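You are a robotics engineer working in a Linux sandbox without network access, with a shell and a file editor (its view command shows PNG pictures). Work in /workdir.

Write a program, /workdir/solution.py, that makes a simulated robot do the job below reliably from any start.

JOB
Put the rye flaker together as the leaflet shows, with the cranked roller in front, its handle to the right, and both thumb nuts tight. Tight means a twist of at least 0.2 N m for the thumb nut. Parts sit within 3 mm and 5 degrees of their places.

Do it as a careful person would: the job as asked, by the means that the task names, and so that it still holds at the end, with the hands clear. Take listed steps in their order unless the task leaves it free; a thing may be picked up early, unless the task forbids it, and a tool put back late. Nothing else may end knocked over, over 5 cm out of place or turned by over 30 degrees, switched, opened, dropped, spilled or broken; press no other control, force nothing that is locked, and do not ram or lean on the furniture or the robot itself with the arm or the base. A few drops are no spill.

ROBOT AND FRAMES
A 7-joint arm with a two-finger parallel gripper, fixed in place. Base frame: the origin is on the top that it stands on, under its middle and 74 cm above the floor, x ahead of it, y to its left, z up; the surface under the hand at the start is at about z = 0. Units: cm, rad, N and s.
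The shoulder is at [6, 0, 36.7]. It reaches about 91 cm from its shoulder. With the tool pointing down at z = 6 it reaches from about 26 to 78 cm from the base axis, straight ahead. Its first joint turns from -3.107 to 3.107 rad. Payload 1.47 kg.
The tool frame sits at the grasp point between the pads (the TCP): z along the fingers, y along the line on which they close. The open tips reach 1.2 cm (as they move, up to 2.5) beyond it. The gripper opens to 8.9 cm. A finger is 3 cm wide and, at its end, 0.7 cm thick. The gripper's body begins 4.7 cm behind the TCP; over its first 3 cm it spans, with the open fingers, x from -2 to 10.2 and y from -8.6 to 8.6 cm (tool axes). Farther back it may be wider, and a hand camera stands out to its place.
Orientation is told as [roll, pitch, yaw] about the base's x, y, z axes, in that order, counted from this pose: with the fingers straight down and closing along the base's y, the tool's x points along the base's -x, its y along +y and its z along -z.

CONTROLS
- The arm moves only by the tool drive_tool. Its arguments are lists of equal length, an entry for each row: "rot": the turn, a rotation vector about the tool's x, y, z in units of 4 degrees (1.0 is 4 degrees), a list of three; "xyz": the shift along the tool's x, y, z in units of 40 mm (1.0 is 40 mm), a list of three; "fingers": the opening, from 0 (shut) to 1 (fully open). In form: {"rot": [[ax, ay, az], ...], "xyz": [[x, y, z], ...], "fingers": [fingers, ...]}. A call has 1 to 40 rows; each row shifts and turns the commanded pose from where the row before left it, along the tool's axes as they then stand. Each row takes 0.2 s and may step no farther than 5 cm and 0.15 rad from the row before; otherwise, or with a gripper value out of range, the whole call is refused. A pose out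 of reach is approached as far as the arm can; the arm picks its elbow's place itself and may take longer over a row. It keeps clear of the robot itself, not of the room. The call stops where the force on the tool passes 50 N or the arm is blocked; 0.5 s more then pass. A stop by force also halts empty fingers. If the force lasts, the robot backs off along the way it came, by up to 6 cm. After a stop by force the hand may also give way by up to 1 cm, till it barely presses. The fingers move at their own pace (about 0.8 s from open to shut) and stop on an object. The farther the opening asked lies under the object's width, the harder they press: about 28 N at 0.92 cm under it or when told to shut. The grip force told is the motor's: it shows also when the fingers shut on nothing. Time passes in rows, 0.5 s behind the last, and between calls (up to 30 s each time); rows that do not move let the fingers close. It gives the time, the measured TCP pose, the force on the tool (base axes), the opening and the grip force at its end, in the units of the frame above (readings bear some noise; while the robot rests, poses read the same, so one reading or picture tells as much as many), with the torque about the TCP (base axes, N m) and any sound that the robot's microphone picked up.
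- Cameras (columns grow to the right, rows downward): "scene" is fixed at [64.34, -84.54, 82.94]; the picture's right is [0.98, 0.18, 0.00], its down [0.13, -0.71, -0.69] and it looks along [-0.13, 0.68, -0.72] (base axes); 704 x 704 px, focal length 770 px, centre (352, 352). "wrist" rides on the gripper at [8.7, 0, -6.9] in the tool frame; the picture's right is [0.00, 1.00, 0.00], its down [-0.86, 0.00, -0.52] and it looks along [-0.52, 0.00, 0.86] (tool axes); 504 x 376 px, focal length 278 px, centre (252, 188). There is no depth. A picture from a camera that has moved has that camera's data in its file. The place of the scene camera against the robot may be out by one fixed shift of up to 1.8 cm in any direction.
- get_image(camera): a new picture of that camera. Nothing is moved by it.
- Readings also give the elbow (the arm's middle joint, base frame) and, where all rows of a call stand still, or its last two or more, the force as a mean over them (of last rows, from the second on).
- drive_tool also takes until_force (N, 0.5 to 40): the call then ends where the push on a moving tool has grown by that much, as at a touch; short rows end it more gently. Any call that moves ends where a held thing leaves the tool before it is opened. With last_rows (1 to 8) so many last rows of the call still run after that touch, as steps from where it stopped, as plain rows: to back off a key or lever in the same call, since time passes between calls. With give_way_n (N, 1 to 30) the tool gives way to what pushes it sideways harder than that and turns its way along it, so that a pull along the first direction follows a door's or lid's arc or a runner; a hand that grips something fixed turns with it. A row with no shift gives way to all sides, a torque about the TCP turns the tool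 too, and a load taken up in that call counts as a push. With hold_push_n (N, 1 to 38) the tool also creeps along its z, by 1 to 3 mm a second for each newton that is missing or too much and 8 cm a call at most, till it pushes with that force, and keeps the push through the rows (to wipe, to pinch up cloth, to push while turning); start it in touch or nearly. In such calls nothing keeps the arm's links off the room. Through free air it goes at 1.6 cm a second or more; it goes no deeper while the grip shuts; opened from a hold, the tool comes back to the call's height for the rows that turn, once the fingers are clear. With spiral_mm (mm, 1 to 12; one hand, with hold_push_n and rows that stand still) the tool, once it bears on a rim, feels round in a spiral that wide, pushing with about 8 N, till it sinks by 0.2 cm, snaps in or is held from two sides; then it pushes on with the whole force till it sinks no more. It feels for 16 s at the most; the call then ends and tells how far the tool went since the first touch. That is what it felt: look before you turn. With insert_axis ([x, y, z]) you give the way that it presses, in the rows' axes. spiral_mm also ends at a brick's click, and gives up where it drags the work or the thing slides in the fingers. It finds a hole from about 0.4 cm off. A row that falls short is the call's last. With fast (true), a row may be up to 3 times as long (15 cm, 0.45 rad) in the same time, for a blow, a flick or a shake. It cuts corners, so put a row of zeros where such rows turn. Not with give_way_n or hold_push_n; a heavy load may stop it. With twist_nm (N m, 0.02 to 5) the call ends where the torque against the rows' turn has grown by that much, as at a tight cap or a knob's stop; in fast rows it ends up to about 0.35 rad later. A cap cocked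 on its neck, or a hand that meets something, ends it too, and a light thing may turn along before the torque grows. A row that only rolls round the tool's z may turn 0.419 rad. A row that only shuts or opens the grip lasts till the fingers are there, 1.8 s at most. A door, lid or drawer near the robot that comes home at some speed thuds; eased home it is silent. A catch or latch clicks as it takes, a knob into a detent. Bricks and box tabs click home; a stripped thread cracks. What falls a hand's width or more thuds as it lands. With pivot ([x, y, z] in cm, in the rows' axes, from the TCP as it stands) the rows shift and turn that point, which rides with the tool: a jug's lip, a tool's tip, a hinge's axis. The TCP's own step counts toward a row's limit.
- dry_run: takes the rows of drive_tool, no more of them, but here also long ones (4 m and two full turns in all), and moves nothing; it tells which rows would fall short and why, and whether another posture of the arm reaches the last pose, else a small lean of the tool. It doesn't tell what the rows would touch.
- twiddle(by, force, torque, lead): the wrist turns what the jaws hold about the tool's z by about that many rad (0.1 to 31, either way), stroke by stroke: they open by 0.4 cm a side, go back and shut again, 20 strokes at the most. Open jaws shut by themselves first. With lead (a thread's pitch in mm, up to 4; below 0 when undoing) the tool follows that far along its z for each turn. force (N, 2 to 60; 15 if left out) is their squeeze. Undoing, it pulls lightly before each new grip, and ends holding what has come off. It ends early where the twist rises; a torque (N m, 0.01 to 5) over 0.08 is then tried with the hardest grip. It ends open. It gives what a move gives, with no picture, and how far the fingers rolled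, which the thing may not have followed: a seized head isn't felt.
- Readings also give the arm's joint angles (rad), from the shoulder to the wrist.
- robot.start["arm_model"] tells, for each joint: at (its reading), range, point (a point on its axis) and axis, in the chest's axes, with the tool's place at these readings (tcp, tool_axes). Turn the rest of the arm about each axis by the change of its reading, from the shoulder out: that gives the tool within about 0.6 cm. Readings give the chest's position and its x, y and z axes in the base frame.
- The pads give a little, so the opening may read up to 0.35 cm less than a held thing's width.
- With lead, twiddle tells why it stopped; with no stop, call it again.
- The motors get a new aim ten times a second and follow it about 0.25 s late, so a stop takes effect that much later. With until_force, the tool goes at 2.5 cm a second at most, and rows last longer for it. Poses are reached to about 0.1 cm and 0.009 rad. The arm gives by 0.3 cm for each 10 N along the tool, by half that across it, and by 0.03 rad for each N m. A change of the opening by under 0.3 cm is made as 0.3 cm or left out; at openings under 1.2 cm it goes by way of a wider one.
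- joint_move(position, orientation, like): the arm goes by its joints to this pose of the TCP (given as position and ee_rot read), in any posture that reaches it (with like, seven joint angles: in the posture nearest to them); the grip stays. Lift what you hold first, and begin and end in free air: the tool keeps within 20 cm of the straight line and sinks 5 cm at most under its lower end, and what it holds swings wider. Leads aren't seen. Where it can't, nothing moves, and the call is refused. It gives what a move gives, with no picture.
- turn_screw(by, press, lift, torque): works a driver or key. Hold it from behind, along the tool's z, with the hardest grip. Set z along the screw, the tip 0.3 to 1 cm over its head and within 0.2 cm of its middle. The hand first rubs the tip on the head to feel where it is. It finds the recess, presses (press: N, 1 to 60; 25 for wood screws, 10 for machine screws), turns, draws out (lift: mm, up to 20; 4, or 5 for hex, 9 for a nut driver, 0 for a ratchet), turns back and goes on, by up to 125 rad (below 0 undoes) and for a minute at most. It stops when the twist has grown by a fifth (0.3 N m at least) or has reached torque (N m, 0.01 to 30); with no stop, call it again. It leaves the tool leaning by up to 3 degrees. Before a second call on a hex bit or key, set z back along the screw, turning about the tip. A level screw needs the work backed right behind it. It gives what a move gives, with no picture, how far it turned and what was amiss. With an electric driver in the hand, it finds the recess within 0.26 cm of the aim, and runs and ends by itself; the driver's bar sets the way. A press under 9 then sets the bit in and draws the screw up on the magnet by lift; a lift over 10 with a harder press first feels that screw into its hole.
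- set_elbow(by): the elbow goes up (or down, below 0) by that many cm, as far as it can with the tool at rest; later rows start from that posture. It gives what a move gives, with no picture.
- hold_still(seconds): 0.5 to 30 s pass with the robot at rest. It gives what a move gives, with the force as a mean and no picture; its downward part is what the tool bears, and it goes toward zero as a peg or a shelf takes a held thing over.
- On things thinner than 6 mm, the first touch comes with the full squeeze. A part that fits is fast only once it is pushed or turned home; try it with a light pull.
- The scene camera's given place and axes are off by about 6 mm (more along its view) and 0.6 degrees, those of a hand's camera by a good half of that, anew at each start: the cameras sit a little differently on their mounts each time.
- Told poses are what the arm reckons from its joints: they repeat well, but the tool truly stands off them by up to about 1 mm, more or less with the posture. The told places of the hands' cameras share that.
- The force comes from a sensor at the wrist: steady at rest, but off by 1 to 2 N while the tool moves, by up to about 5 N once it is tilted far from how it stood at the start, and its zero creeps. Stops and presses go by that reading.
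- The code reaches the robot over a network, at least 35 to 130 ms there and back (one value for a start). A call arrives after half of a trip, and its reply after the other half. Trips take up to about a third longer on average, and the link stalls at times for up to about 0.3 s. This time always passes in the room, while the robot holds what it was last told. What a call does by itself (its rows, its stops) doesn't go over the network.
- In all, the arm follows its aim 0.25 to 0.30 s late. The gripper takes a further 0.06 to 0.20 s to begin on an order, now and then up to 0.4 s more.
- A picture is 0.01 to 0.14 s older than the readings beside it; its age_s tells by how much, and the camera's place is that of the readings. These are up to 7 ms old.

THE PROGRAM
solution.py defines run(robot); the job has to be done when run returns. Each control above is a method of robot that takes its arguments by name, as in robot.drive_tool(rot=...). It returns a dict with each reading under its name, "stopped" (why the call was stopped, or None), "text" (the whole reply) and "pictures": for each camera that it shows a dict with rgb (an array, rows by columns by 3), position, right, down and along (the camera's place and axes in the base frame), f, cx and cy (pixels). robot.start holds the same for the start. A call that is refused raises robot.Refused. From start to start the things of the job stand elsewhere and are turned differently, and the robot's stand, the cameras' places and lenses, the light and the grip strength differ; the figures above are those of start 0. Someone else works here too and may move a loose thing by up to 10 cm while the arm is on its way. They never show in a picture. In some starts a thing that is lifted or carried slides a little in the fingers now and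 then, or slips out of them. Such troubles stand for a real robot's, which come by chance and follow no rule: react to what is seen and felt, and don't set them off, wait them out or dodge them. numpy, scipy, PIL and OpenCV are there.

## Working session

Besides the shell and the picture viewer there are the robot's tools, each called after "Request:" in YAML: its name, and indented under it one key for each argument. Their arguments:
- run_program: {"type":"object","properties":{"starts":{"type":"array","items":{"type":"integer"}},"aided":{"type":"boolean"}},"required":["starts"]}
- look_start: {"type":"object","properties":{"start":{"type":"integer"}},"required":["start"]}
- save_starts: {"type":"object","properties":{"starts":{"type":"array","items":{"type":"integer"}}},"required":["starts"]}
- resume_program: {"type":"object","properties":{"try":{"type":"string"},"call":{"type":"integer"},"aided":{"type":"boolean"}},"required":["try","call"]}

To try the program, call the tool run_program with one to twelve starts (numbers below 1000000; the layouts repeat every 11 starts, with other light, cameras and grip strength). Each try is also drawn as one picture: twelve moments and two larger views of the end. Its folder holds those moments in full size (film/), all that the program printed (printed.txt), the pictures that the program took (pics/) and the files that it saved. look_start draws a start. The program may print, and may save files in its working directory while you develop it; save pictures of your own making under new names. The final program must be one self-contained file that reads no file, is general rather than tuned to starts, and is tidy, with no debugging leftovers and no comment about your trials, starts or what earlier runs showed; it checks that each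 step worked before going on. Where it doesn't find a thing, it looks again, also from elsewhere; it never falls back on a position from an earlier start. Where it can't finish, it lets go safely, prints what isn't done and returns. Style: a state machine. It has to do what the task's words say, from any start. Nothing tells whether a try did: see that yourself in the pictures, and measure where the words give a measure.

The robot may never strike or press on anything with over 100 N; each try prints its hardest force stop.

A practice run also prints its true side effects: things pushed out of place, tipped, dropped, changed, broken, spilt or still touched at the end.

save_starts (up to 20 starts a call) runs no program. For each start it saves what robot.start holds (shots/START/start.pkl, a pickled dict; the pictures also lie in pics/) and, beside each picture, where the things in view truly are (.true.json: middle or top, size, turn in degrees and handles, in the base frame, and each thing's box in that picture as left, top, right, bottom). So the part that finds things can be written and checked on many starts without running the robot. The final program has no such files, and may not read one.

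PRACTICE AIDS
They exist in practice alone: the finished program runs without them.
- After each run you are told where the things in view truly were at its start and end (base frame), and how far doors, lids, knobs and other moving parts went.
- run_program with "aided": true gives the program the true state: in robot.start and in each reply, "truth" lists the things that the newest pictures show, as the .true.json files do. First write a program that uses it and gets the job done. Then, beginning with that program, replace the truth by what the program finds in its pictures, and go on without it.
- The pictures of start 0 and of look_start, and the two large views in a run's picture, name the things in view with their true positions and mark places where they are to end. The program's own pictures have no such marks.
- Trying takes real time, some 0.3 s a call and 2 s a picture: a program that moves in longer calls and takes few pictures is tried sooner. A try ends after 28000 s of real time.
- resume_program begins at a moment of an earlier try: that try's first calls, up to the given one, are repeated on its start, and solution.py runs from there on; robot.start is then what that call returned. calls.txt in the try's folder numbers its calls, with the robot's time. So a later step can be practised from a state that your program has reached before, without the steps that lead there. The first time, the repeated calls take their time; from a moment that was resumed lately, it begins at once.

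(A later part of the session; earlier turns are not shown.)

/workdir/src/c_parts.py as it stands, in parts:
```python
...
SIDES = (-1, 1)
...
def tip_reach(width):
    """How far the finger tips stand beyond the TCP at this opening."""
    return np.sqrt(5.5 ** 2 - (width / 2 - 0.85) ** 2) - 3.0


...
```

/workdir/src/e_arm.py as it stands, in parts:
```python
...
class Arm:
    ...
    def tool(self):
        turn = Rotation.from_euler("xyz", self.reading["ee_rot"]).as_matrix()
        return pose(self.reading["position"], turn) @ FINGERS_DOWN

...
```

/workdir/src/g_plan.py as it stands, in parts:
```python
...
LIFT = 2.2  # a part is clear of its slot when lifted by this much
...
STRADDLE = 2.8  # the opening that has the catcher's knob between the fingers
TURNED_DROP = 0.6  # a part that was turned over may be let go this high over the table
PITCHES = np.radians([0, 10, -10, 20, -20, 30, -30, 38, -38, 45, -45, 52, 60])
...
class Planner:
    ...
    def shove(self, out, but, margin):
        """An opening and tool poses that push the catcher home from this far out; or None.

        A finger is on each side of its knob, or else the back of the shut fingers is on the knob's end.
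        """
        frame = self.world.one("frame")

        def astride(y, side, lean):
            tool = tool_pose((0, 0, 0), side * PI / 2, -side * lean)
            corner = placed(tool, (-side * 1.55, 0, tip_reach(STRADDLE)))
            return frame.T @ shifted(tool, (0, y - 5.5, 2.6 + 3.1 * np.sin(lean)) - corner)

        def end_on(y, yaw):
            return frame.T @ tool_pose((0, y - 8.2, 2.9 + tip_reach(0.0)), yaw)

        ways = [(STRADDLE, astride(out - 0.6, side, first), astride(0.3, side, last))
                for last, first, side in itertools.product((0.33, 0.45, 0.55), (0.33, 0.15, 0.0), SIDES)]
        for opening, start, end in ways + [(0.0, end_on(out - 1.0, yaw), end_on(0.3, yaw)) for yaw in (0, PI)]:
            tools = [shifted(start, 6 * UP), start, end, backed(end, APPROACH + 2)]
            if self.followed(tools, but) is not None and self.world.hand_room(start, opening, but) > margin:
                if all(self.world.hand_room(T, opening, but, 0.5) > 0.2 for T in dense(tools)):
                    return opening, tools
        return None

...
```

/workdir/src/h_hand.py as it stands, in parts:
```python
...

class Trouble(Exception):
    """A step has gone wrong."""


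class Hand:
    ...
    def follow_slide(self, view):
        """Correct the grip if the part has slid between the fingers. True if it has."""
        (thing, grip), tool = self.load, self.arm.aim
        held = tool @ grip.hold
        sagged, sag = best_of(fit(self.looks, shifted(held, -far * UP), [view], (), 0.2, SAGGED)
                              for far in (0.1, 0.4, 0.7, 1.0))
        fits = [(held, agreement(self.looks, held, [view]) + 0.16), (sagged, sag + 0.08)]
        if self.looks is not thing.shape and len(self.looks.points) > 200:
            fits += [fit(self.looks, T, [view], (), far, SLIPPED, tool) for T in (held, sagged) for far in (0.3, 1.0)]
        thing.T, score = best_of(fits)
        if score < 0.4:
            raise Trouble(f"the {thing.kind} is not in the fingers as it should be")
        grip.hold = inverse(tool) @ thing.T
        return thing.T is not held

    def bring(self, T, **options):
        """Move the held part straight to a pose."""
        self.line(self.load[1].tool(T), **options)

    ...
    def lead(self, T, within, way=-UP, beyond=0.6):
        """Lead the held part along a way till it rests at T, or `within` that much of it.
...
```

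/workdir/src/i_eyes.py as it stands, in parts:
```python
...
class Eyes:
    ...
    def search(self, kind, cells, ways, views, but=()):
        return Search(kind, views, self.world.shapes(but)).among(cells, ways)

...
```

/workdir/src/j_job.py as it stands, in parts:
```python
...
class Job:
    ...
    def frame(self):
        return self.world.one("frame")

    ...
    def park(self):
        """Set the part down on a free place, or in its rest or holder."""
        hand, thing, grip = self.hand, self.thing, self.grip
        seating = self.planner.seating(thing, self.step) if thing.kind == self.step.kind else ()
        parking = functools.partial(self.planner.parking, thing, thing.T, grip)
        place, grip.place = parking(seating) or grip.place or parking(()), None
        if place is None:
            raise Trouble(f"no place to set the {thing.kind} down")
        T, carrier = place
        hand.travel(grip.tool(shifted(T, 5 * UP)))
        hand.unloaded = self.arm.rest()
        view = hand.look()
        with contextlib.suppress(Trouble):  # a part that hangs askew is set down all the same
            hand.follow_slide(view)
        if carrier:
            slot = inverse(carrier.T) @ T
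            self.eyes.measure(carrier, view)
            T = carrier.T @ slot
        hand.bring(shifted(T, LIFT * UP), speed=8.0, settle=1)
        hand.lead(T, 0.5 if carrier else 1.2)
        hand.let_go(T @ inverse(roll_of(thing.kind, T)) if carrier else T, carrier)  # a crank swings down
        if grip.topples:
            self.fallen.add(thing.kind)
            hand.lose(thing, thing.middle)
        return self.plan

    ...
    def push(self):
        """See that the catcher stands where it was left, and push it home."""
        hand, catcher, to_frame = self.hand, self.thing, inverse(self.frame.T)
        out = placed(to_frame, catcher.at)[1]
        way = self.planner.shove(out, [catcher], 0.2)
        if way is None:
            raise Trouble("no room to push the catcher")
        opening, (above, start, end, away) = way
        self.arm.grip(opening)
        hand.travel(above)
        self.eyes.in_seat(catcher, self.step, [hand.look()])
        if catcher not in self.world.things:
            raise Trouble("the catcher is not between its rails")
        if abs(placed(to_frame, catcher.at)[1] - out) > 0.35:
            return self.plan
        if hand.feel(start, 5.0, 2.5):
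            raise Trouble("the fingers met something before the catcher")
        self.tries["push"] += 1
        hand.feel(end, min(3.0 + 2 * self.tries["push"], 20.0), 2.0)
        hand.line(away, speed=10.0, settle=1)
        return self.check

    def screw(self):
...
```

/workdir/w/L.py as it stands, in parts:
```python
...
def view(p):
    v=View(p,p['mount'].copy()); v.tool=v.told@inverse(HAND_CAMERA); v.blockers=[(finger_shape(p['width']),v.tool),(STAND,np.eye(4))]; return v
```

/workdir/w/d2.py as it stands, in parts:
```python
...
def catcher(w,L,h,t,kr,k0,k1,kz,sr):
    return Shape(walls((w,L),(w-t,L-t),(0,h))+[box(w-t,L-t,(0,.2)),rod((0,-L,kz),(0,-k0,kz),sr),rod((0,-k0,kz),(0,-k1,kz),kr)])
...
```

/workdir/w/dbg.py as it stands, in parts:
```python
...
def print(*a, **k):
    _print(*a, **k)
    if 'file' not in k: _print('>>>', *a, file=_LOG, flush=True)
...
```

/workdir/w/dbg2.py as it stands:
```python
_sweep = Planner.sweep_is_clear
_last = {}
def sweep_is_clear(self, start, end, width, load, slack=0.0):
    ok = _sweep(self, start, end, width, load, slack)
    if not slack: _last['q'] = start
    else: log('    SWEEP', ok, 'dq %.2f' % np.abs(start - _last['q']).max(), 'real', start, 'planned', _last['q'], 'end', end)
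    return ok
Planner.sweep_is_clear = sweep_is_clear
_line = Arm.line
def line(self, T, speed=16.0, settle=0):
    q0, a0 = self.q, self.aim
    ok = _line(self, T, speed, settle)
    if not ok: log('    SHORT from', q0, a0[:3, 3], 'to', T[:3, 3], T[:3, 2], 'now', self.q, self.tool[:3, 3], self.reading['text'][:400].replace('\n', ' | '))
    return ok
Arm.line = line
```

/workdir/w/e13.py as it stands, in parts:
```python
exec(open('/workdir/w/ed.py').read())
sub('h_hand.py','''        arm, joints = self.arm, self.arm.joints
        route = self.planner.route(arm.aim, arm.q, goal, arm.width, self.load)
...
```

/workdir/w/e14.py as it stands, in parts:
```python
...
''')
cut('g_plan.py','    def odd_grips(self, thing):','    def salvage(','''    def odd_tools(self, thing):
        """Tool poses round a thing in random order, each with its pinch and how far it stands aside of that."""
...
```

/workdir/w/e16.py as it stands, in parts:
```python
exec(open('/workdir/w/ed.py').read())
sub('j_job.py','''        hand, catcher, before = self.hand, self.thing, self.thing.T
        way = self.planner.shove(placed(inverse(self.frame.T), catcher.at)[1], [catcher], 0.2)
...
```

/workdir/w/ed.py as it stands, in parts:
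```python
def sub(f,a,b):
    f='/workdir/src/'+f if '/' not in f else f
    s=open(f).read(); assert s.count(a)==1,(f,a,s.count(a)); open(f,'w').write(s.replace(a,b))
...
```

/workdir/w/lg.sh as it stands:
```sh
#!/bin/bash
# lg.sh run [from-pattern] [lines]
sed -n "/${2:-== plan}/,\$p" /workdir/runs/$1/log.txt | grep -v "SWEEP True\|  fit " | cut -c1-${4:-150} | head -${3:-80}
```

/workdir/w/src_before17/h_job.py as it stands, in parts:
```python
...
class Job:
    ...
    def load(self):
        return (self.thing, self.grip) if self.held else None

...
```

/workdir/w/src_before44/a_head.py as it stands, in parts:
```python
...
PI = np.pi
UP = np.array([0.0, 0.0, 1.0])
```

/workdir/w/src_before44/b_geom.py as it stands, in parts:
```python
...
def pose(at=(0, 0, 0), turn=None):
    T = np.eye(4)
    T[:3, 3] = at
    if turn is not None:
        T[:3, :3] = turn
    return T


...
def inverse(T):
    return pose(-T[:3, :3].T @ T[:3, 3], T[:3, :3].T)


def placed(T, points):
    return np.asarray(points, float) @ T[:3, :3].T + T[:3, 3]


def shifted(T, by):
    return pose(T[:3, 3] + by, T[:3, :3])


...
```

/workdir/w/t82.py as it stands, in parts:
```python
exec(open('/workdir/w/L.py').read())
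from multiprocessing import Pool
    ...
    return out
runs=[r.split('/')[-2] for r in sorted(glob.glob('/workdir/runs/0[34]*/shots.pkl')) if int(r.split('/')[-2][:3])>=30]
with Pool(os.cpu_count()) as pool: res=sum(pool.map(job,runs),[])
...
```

```bash
cd /workdir && cat > w/e17.py <<'EOF'
exec(open('/workdir/w/ed.py').read())
sub('h_hand.py','''                              for far in (0.1, 0.4, 0.7, 1.0))''','''                              for far in np.arange(0.1, MOST_SLIDE, 0.3))''')
sub('h_hand.py','''class Trouble(Exception):''','''MOST_SLIDE = 3.0  # how far a part may slide down in the fingers and still hang in them


class Trouble(Exception):''')
sub('j_job.py','''        hand.bring(shifted(T, LIFT * UP), speed=8.0, settle=1)
        hand.lead(T, 0.5 if carrier else 1.2)
''','''        hand.bring(shifted(T, (MOST_SLIDE + 0.5) * UP), speed=8.0, settle=1)
        hand.lead(T, 0.5 if carrier else MOST_SLIDE)
''')
EOF
python3 w/e17.py; grep "SWEEP False\|SHORT" runs/046_start*/log.txt | cut -c1-260; w/lg.sh 046_start86 "== push" 42 130;  for s in 78 79 80 81 82 83 84 85 87 88; do sed -n '/== push/,/== check/p' runs/046_start$s/log.txt | grep "== \|trouble" | tr '\n' ' ' | sed 's/catcher//g;s/==//g;s/  */ /g' | cut -c1-100; sed -n '/== push/,/== check/p' runs/046_start$s/log.txt | grep "fit catcher" | head -17 | awk '{printf "%s ",$4}'; echo; done
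```

```text
runs/046_start78/log.txt:    SHORT from [ 0.05  0.47  0.01  2.36 -0.02  0.31 -0.56] [49.07  3.03  5.4 ] to [49.07  3.03 13.4 ] [ 0.  0. -1.] now [ 0.04  0.24  0.03  2.38 -0.01  0.52 -0.57] [49.13  3.05 13.4 ] time: 463.1 | position: [49.13, 3.05, 13.4] | ee_ro
runs/046_start78/log.txt:    SHORT from [-0.67  0.89 -0.01  1.62  0.01  0.63 -0.78] [ 52.89 -37.57   3.16] to [ 52.88 -37.58   5.39] [ 0. -0. -1.] now [-0.67  0.84 -0.01  1.64  0.01  0.67 -0.78] [ 52.93 -37.55   5.4 ] time: 539.4 | position: [52.93, -37.55, 5.
runs/046_start78/log.txt:    SHORT from [-0.71  0.54 -0.02  2.25  0.03  0.36  1.34] [ 40.51 -30.91   5.02] to [ 40.51 -30.91  13.02] [-0. -0. -1.] now [-0.68  0.32 -0.04  2.27  0.03  0.55  1.35] [ 40.52 -30.86  12.99] time: 725.0 | position: [40.52, -30.86, 12
runs/046_start78/log.txt:    SHORT from [-0.62  0.28  0.01  2.8   0.02  0.07  2.24] [ 30.88 -17.54   5.03] to [ 30.88 -17.54  17.03] [ 0.  0. -1.] now [-0.6  -0.25 -0.02  2.81 -0.    0.58  2.25] [ 30.91 -17.57  17.08] time: 1144.3 | position: [30.91, -17.57, 1
runs/046_start78/log.txt:    SHORT from [-0.84  0.35 -0.    2.63 -1.81  0.04 -1.12] [ 31.24 -18.56   5.06] to [ 31.24 -18.56  25.06] [ 0.09 -0.15 -0.98] now [-0.84  0.35 -0.01  2.63 -1.8   0.03 -1.13] [ 31.28 -18.58   5.14] time: 1197.0 | position: [31.28, -18
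runs/046_start81/log.txt:    SHORT from [ 0.44  0.84  0.01  1.64 -0.02  0.66  0.43] [60.1  26.08  5.4 ] to [60.1  26.08 13.4 ] [ 0.  0. -1.] now [ 0.43  0.67  0.02  1.66 -0.01  0.8   0.43] [60.13 26.06 13.45] time: 466.0 | position: [60.13, 26.06, 13.45] | ee_
runs/046_start81/log.txt:    SWEEP False dq 0.91 real [ 1.59  0.7  -0.98  2.72 -0.08 -0.82  0.74] planned [ 0.8   0.45 -0.07  2.69  0.39 -0.89  0.04] end [ 0.53  0.38 -0.    2.13 -0.    0.63 -1.36]
runs/046_start81/log.txt:    SWEEP False dq 0.97 real [ 1.66  0.61 -1.05  2.74 -0.08 -0.76  0.69] planned [ 0.81  0.36 -0.07  2.71  0.43 -0.83 -0.  ] end [ 0.53  0.42 -0.    2.14 -0.    0.58 -1.36]
runs/046_start81/log.txt:    SWEEP False dq 1.06 real [ 1.74  0.53 -1.13  2.76 -0.07 -0.7   0.63] planned [ 0.83  0.28 -0.07  2.73  0.48 -0.77 -0.06] end [ 0.53  0.42 -0.    2.14 -0.    0.58 -1.36]
runs/046_start81/log.txt:    SWEEP False dq 1.18 real [ 1.85  0.44 -1.25  2.77 -0.04 -0.62  0.55] planned [ 0.84  0.2  -0.07  2.73  0.54 -0.71 -0.13] end [ 0.53  0.42 -0.    2.14 -0.    0.58 -1.36]
== push catcher catcher
78 drive 1  t 166.5 [ 31.77 -26.5   11.35] F [ 0.2  0.3 -0.3] w 2.76 0.1 q   
79 drive 1  t 167.6 [ 31.76 -26.49  13.38] F [ 0.1  0.3 -0.4] w 2.76 0.0 q   
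80 joint 0  t 169.3 [ 28.97 -28.73  11.48] F [ 0.1  0.1 -0.2] w 2.76 0.0 q [-1.1  0.2  0.1  2.6  0.6  0.5 -2.3]  
81 picture 20
    in_seat catcher False 
82 drive 12 {'until_force': 5.0} t 172.9 [ 28.89 -28.83   6.7 ] F [-0.5 -0.1  0.5] w 2.76 0.6 q  stopped in row 11: the force on t
>>> trouble: the fingers met something before the catcher
== recover catcher catcher
83 drive 1  t 174.1 [ 28.9  -28.83   6.7 ] F [ 0.1  0.2 -0.1] w 6.57 0.2 q   
84 drive 15 {'until_force': 10.0} t 177.8 [ 27.15 -30.28  13.42] F [ 0.2  0.2 -0.6] w 6.57 0.0 q   
== plan catcher catcher
    grip tilt 0 w 5.6 cost 0.18 park False at [ 35.31 -23.58   1.4 ]
== push catcher catcher
85 drive 1  t 179.4 [ 27.2  -30.25  13.39] F [ 0.3  0.3 -0.5] w 2.76 0.1 q   
86 joint 0  t 180.8 [ 28.86 -28.81  11.5 ] F [ 0.3  0.3 -0.5] w 2.76 0.0 q [-1.1  0.2  0.1  2.5  0.6  0.6 -2.3]  
87 picture 21
    in_seat catcher False 
88 drive 13 {'until_force': 5.0} t 184.9 [ 28.72 -28.94   5.39] F [ 0.4  0.1 -0.1] w 2.76 0.0 q   
89 drive 15 {'until_force': 5.0} t 188.6 [ 33.16 -25.36   5.38] F [-2.8 -2.2 -0.4] w 2.76 0.0 q   
90 drive 9  t 191.0 [ 30.27 -27.68  13.53] F [ 0.1  0.3 -0.5] w 2.76 0.0 q   
== check catcher catcher
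91 picture 22
    frame True [ 39.3  -20.25   0.02] -50.57 
    in_seat catcher True 
== plan bearing catcher
    grip tilt 0 w 1.6 cost 0.00 park False at [51.69 22.79 -0.01]
== reach bearing bearing
92 drive 1  t 193.7 [ 30.27 -27.68  13.52] F [ 0.1  0.3 -0.5] w 3.56 0.1 q   
93 drive 4  t 196.0 [ 30.26 -27.72  21.6 ] F [ 0.1  0.3 -0.7] w 3.56 0.0 q   
94 joint 0  t 199.1 [48.42 -9.51 18.33] F [ 0.   0.1 -0.1] w 3.56 0.1 q [-0.4  0.2  0.1  2.3  0.3  0.8 -0.2]  
95 joint 0  t 202.2 [51.68 22.8  14.29] F [ 0.5  0.  -0.1] w 3.56 0.1 q [ 0.5  0.4 -0.   2.1 -0.   0.6  1.8]  
96 drive 3  t 203.4 [51.68 22.81 10.25] F [ 0.1  0.2 -0.2] w 3.56 0.1 q   
97 picture 23
    measure bearing True [ 0.01  0.06 -0.  ] 0.9 
== take bearing bearing
98 drive 1  t 204.5 [51.67 22.8   8.87] F [ 0.2  0.  -0.2] w 3.56 0.2 q   
99 drive 3 {'until_force': 5.0} t 205.8 [51.66 22.79  7.35] F [0.4 0.4 0.2] w 3.56 0.2 q   
100 picture 24
101 drive 9 {'until_force': 5.0} t 208.3 [51.62 22.82  3.26] F [ 0.3  0.2 -0.2] w 3.56 0.0 q   
102 drive 1  t 209.6 [51.64 22.83  3.29] F [0.9 0.6 0. ] w 1.6 27.6 q   
103 drive 2  t 210.6 [51.64 22.82  3.29] F [0.3 0.1 1.5] w 1.6 27.6 q   
 push plan push check 
0.33 0.39 0.39 0.41 0.43 0.47 0.52 0.61 0.62 0.71 0.78 0.69 0.56 0.47 0.44 0.41 0.41 
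 push plan push check 
0.22 0.26 0.27 0.30 0.35 0.39 0.43 0.53 0.51 0.69 0.71 0.66 0.55 0.49 0.49 0.44 0.43 
 push plan push plan push check 
0.27 0.30 0.37 0.40 0.46 0.49 0.55 0.63 0.66 0.62 0.45 0.46 0.40 0.37 0.36 0.36 0.35 
 push plan push check 
0.21 0.26 0.28 0.29 0.32 0.39 0.43 0.45 0.50 0.53 0.63 0.59 0.47 0.51 0.37 0.40 0.38 
 push plan push check 
0.28 0.32 0.32 0.36 0.42 0.50 0.50 0.61 0.67 0.74 0.76 0.60 0.57 0.53 0.49 0.45 0.44 
 push plan push check 
0.27 0.33 0.32 0.35 0.39 0.41 0.46 0.53 0.55 0.68 0.70 0.47 0.49 0.39 0.35 0.34 0.33 
 push plan push check 
0.24 0.28 0.28 0.32 0.36 0.39 0.44 0.48 0.49 0.63 0.65 0.58 0.48 0.42 0.34 0.34 0.34 
 push plan push check 
0.29 0.33 0.33 0.35 0.38 0.41 0.47 0.51 0.53 0.70 0.72 0.61 0.50 0.45 0.37 0.36 0.35 
 push plan push check 
0.31 0.37 0.35 0.39 0.43 0.46 0.50 0.56 0.56 0.66 0.74 0.65 0.51 0.47 0.39 0.37 0.37 
 push plan push check 
0.23 0.28 0.29 0.30 0.32 0.36 0.40 0.48 0.50 0.62 0.67 0.58 0.38 0.39 0.33 0.32 0.31 
```

```bash
cd /workdir && sed -n '/== push/,/== check/p' runs/046_start86/log.txt | grep "fit catcher" | awk '{printf "%s ",$4}'; echo; python3 w/show.py 046_start86 20,21 1.3; for s in 78 83; do grep -n -B14 -A3 "no free way" runs/046_start$s/log.txt | grep -v "  fit \|SWEEP True" | cut -c1-150 | head -44; echo; done
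```

```text
0.25 0.31 0.32 0.34 0.42 0.48 0.54 0.59 0.67 0.74 0.67 0.59 0.55 0.43 0.40 0.40 0.41 0.25 0.31 0.34 0.35 0.38 0.49 0.52 0.59 0.71 0.71 0.68 0.58 0.54 0.43 0.39 0.40 0.38 
1236-514 drive 7 {'until_force': 4.0} t 831.0 [-11.36 -35.23   2.83] F [ 1.8 -2.   1.5] w 2.6 27.7 q  stopped in row 6: the force on the tool changed 
1237-515 drive 3  t 832.2 [-11.37 -35.24   2.83] F [ 1.9 -1.3  3.8] w 2.6 28.3 q   
1238-516 drive 3 {'until_force': 4.0} t 833.1 [-11.37 -35.25   2.83] F [ 1.8 -2.   1.5] w 2.6 28.0 q  stopped in row 2: the force on the tool changed 
1239-517 drive 1  t 834.1 [-11.36 -35.24   2.82] F [ 1.8 -1.7  1.2] w 3.48 0.0 q   
1240-518 drive 1  t 835.0 [-11.37 -35.25   2.83] F [ 1.8 -1.8  1.1] w 3.48 0.0 q   
1241-519 drive 7  t 837.0 [-11.39 -35.23   9.81] F [ 1.8 -1.8  1.4] w 3.48 0.0 q   
1242-== plan nut nut
1243-    grip tilt 29 w 2.6 cost 3.14 park True at [-11.14 -33.78   1.26]
1244-== reach nut nut
1245-520 drive 1  t 839.5 [-11.39 -35.23   9.8 ] F [ 1.8 -1.6  1.1] w 4.56 0.1 q   
1246-521 drive 3  t 843.0 [-11.38 -35.26  15.9 ] F [ 1.3 -1.4  1.4] w 4.56 0.1 q   
1248-522 joint 0  t 844.7 [-14.77 -38.77  36.72] F [-0.9  0.9  0.5] w 4.56 0.0 q [-2.  -0.1 -0.   2.1 -0.   1.2  0. ]  
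1249-   cpu 4.2
1250:>>> trouble: no free way
1251-== recover nut nut
1252-523 drive 1  t 847.4 [-14.78 -38.8   36.68] F [-0.8  0.9  0.2] w 4.56 0.0 q   
1253-== plan nut nut

1721-    among hopper 0.69 [ -6.17 -38.97   7.2 ] up -1.00
1722-    measure hopper True [-0.17  0.01  0.  ] 0.2 
1723-== take hopper hopper
1724-835 drive 1  t 1507.0 [ -3.26 -34.22   5.27] F [-0.8  0.6  1. ] w 7.51 0.0 q   
1725-836 drive 3 {'until_force': 5.0} t 1508.1 [ -3.91 -35.32   4.49] F [-1.   0.5  0.8] w 7.51 0.0 q   
1726-837 picture 158
1728-838 drive 8 {'until_force': 5.0} t 1510.4 [ -5.71 -38.37   2.62] F [-0.9  0.   0.9] w 7.51 0.1 q   
1729-839 drive 1  t 1511.6 [ -5.76 -38.36   2.67] F [-1.5  0.   2.1] w 5.59 28.0 q   
1730-840 drive 2  t 1512.6 [ -5.74 -38.37   2.67] F [-0.6  0.7  1.5] w 5.59 27.9 q   
1731-841 picture 159
1733-842 drive 3  t 1514.0 [ -5.68 -38.27   4.73] F [-1.   0.3 -0.3] w 5.59 27.6 q   
1734-== park hopper hopper
1735:>>> trouble: no free way
1736-== recover hopper hopper
1737-== back_out hopper hopper
1738-843 drive 5 {'until_force': 20.0} t 1518.0 [ -5.69 -38.32   6.9 ] F [-1.1  0.4 -0.1] w 5.59 27.8 q   
1739-== park hopper hopper
1740:>>> trouble: no free way
1741-== recover hopper hopper
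1742-== back_out hopper hopper
1743-844 drive 5 {'until_force': 20.0} t 1521.5 [ -5.7  -38.28   9.11] F [-1.   0.1 -0.1] w 5.59 27.8 q   
1744-== park hopper hopper
1745:>>> trouble: no free way
1746-== recover hopper hopper
1747-== back_out hopper hopper
1748-845 drive 5 {'until_force': 20.0} t 1524.8 [ -5.68 -38.27  11.26] F [-1.   0.4 -0.7] w 5.59 27.8 q   
```

View /workdir/w/a.png

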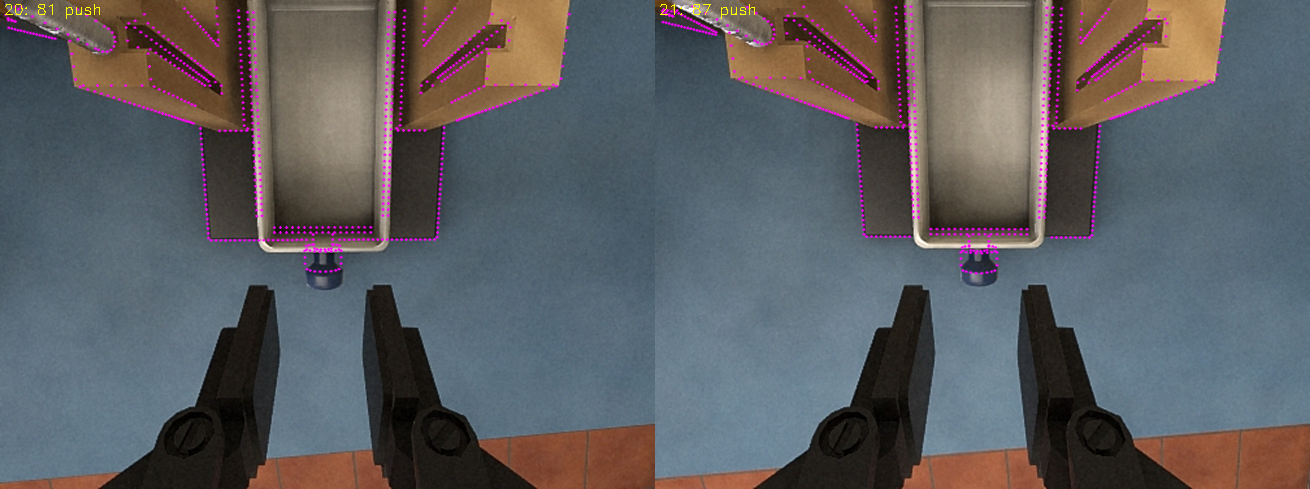

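```bash
cd /workdir && grep -n "def marked" -A12 src/d_vision.py; cat > w/t83.py <<'EOF'
exec(open('/workdir/w/L.py').read())
import re
res=[]
for f in sorted(glob.glob('/workdir/runs/0[34]*/shots.pkl')):
    run=f.split('/')[-2]
    if int(run[:3])<37: continue
    L=open(f.replace('shots.pkl','log.txt')).read().split('\n'); sh=None
    for i,l in enumerate(L):
        if l.startswith('== check catcher'):
            sh=sh or load(run+'/')
            pos=np.array(re.search(r't [\d.]+ \[([^\]]*)\]',L[i-2])[1].split(),float); stop='stopped' in L[i-2]
            F_=np.array(re.search(r'F \[([^\]]*)\]',L[i-2])[1].split(),float)
            p=sh[int(L[i+1].split()[-1])]; tool=view(p).tool.copy(); tool[:3,3]=pos
            F=[T for k,T in p['things'] if k=='frame'][0]; w=p['width']
            c=placed(inverse(F)@tool,[(s*1.55,0,tip_reach(w)) for s in SIDES]); c=c[c[:,1].argmax()]
            res.append('%s w%.1f y%.2f z%.1f %s F%.0f'%(run[4:].replace('start',''),w,c[1]+5.5,c[2],'S' if stop else '-',np.linalg.norm(F_[:2])))
print(' | '.join(res))
EOF
python3 w/t83.py
```

```text
280:def marked(kind, T, views, others):
281-    """Whether a thing's mark, if it has one, shows where this pose has it."""
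282-    return kind not in MARKS or painted(MARKS[kind][0], placed(T, mark_points(kind)), views, others) > 0.25
283-
284-
285-def turned_over(T):
286-    """The catcher's pose with its top and bottom exchanged."""
287-    return T @ pose((0, 0, 3.4)) @ spin(1, PI)
288-
289-
290-def rim_up(T, views):
291-    """The catcher's outline is much the same upside down: its pose is turned over if its light rim shows on top."""
292-    over = turned_over(T)
49 w2.8 y-0.01 z4.0 - F4 | 50 w2.8 y-0.03 z4.0 S F1 | 51 w2.8 y-0.01 z4.0 - F4 | 52 w2.8 y-0.04 z3.9 S F1 | 53 w2.9 y-0.02 z4.0 S F1 | 54 w2.8 y0.07 z3.9 - F3 | 55 w2.9 y-0.03 z3.9 S F1 | 56 w2.9 y0.09 z4.0 - F4 | 57 w2.8 y-0.07 z4.1 - F5 | 58 w2.8 y0.03 z4.0 S F1 | 59 w2.8 y0.03 z4.1 - F5 | 60 w2.8 y-0.08 z4.1 - F4 | 61 w2.8 y-0.13 z3.9 S F0 | 62 w2.8 y-0.04 z3.9 - F4 | 63 w2.8 y-0.01 z4.0 S F1 | 64 w2.8 y0.06 z4.0 - F5 | 65 w2.8 y0.17 z3.9 - F3 | 72 w2.8 y-0.02 z3.9 S F0 | 77 w2.8 y-0.05 z4.0 S F1 | 74 w2.8 y-0.04 z3.9 S F0 | 78 w2.8 y-0.03 z3.9 S F2 | 79 w2.8 y0.05 z3.9 - F3 | 80 w2.9 y0.01 z3.9 S F1 | 81 w2.8 y-0.02 z4.0 - F4 | 82 w2.8 y-0.03 z4.0 S F1 | 83 w2.8 y0.07 z3.9 S F1 | 84 w2.8 y0.04 z3.8 - F4 | 85 w2.8 y-0.01 z3.9 S F1 | 86 w2.8 y-0.04 z3.8 - F4 | 87 w2.8 y0.01 z3.9 S F1 | 88 w2.8 y0.04 z3.9 S F1
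```

```bash
cd /workdir && cat > w/e18.py <<'EOF'
exec(open('/workdir/w/ed.py').read())
sub('j_job.py','''        hand.line(away, speed=10.0, settle=1)
        return self.check
''','''        short = (to_frame @ (end - self.arm.tool))[1, 3] - OVER_PUSH
        hand.line(away, speed=10.0, settle=1)
        catcher.T = self.frame.T @ shifted(pose(self.step.seat), (0, -short, 0))
        return self.plan if short > 0.35 and self.tries["push"] < 4 else self.check
''')
sub('g_plan.py','''        ways = [(STRADDLE, astride(out - 0.6, side, first), astride(0.3, side, last))
                for last, first, side in itertools.product((0.33, 0.45, 0.55), (0.33, 0.15, 0.0), SIDES)]
        for opening, start, end in ways + [(0.0, end_on(out - 1.0, yaw), end_on(0.3, yaw)) for yaw in (0, PI)]:
''','''        ways = [(STRADDLE, astride(out - run_up, side, first), astride(OVER_PUSH, side, last))
                for last in (0.33, 0.45, 0.55) for first in (0.33, 0.15, 0.0) for side in SIDES for run_up in (1.6, 0.6)]
        ways += [(0.0, end_on(out - 1.0, yaw), end_on(OVER_PUSH, yaw)) for yaw in (0, PI)]
        for opening, start, end in ways:
''')
sub('g_plan.py','''TURNED_DROP = 0.6''','''OVER_PUSH = 0.3  # the push on the catcher is aimed this far past its seat
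TURNED_DROP = 0.6''')
sub('g_plan.py','''        ways = [(STRADDLE, astride(out - run_up, side, first), astride(OVER_PUSH, side, last))
                for last in (0.33, 0.45, 0.55) for first in (0.33, 0.15, 0.0) for side in SIDES for run_up in (1.6, 0.6)]
''','''        ways = [(STRADDLE, astride(out - run_up, side, first), astride(OVER_PUSH, side, last))
                for last, first in itertools.product((0.33, 0.45, 0.55), (0.33, 0.15, 0.0))
                for side, run_up in itertools.product(SIDES, (1.6, 0.6))]
''')
EOF
python3 w/e18.py; awk 'length>120' src/*.py; (python3 w/t9.py 0 1 2 3 4 5 > w/r1.txt &  python3 w/t9.py 6 7 8 9 10 > w/r2.txt; wait); grep -c "FAIL\|NOROUTE" w/r1.txt w/r2.txt; cat w/r1.txt w/r2.txt | cut -c1-95; python3 build.py w/dbg.py w/dbg2.py
```

```text
w/r1.txt:0
w/r2.txt:0

 0 (park catc p38 w5.6) catc p0 w5.6 y-11.9,-6.0 22s | bear p0 w1.6 1s | bear p20 w1.6 1s | cra
 1 (park catc p20 w5.6) detour detour catc p0 w5.6 y-11.9,-6.0 20s | bear p0 w1.6 1s | bear p0 
 2 catc p0 w5.6 y-6.0,-6.0 5s | bear p0 w1.6 1s | bear p0 w1.6 1s | cran p0 w4.0 1s | plai p0 w
 3 catc p10 w5.6 y-11.9,-5.0 5s | bear p0 w1.6 1s | bear p0 w1.6 1s | cran p0 w4.0 1s | plai p0
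 4 catc p20 w5.6 y-7.7,-5.0 5s | bear p0 w1.6 1s | bear p0 w1.6 1s | cran p0 w4.0 1s | plai p0 
 5 (park catc p30 w5.6) catc p0 w5.6 y-7.7,-6.0 25s | bear p0 w1.6 1s | (park bear p10 w7.9) be
 6 (park catc p0 w5.6) catc p0 w5.6 y-9.5,-6.0 23s | bear p0 w1.6 1s | bear p10 w1.6 1s | cran 
 7 (park catc p20 w5.6) catc p0 w5.6 y-11.9,-6.0 25s | bear p0 w1.6 2s | (park bear p30 w1.6) b
 8 (park catc p30 w2.2) catc p0 w5.6 y-11.9,-6.0 20s | bear p0 w1.6 1s | bear p0 w1.6 1s | (par
 9 catc p0 w5.6 y-11.9,-6.0 4s | bear p0 w1.6 1s | bear p0 w1.6 1s | cran p0 w3.0 1s | plai p10
 10 (park catc p10 w5.6) detour catc p0 w5.6 y-11.9,-6.0 19s | bear p0 w1.6 1s | bear p0 w1.6 1
```

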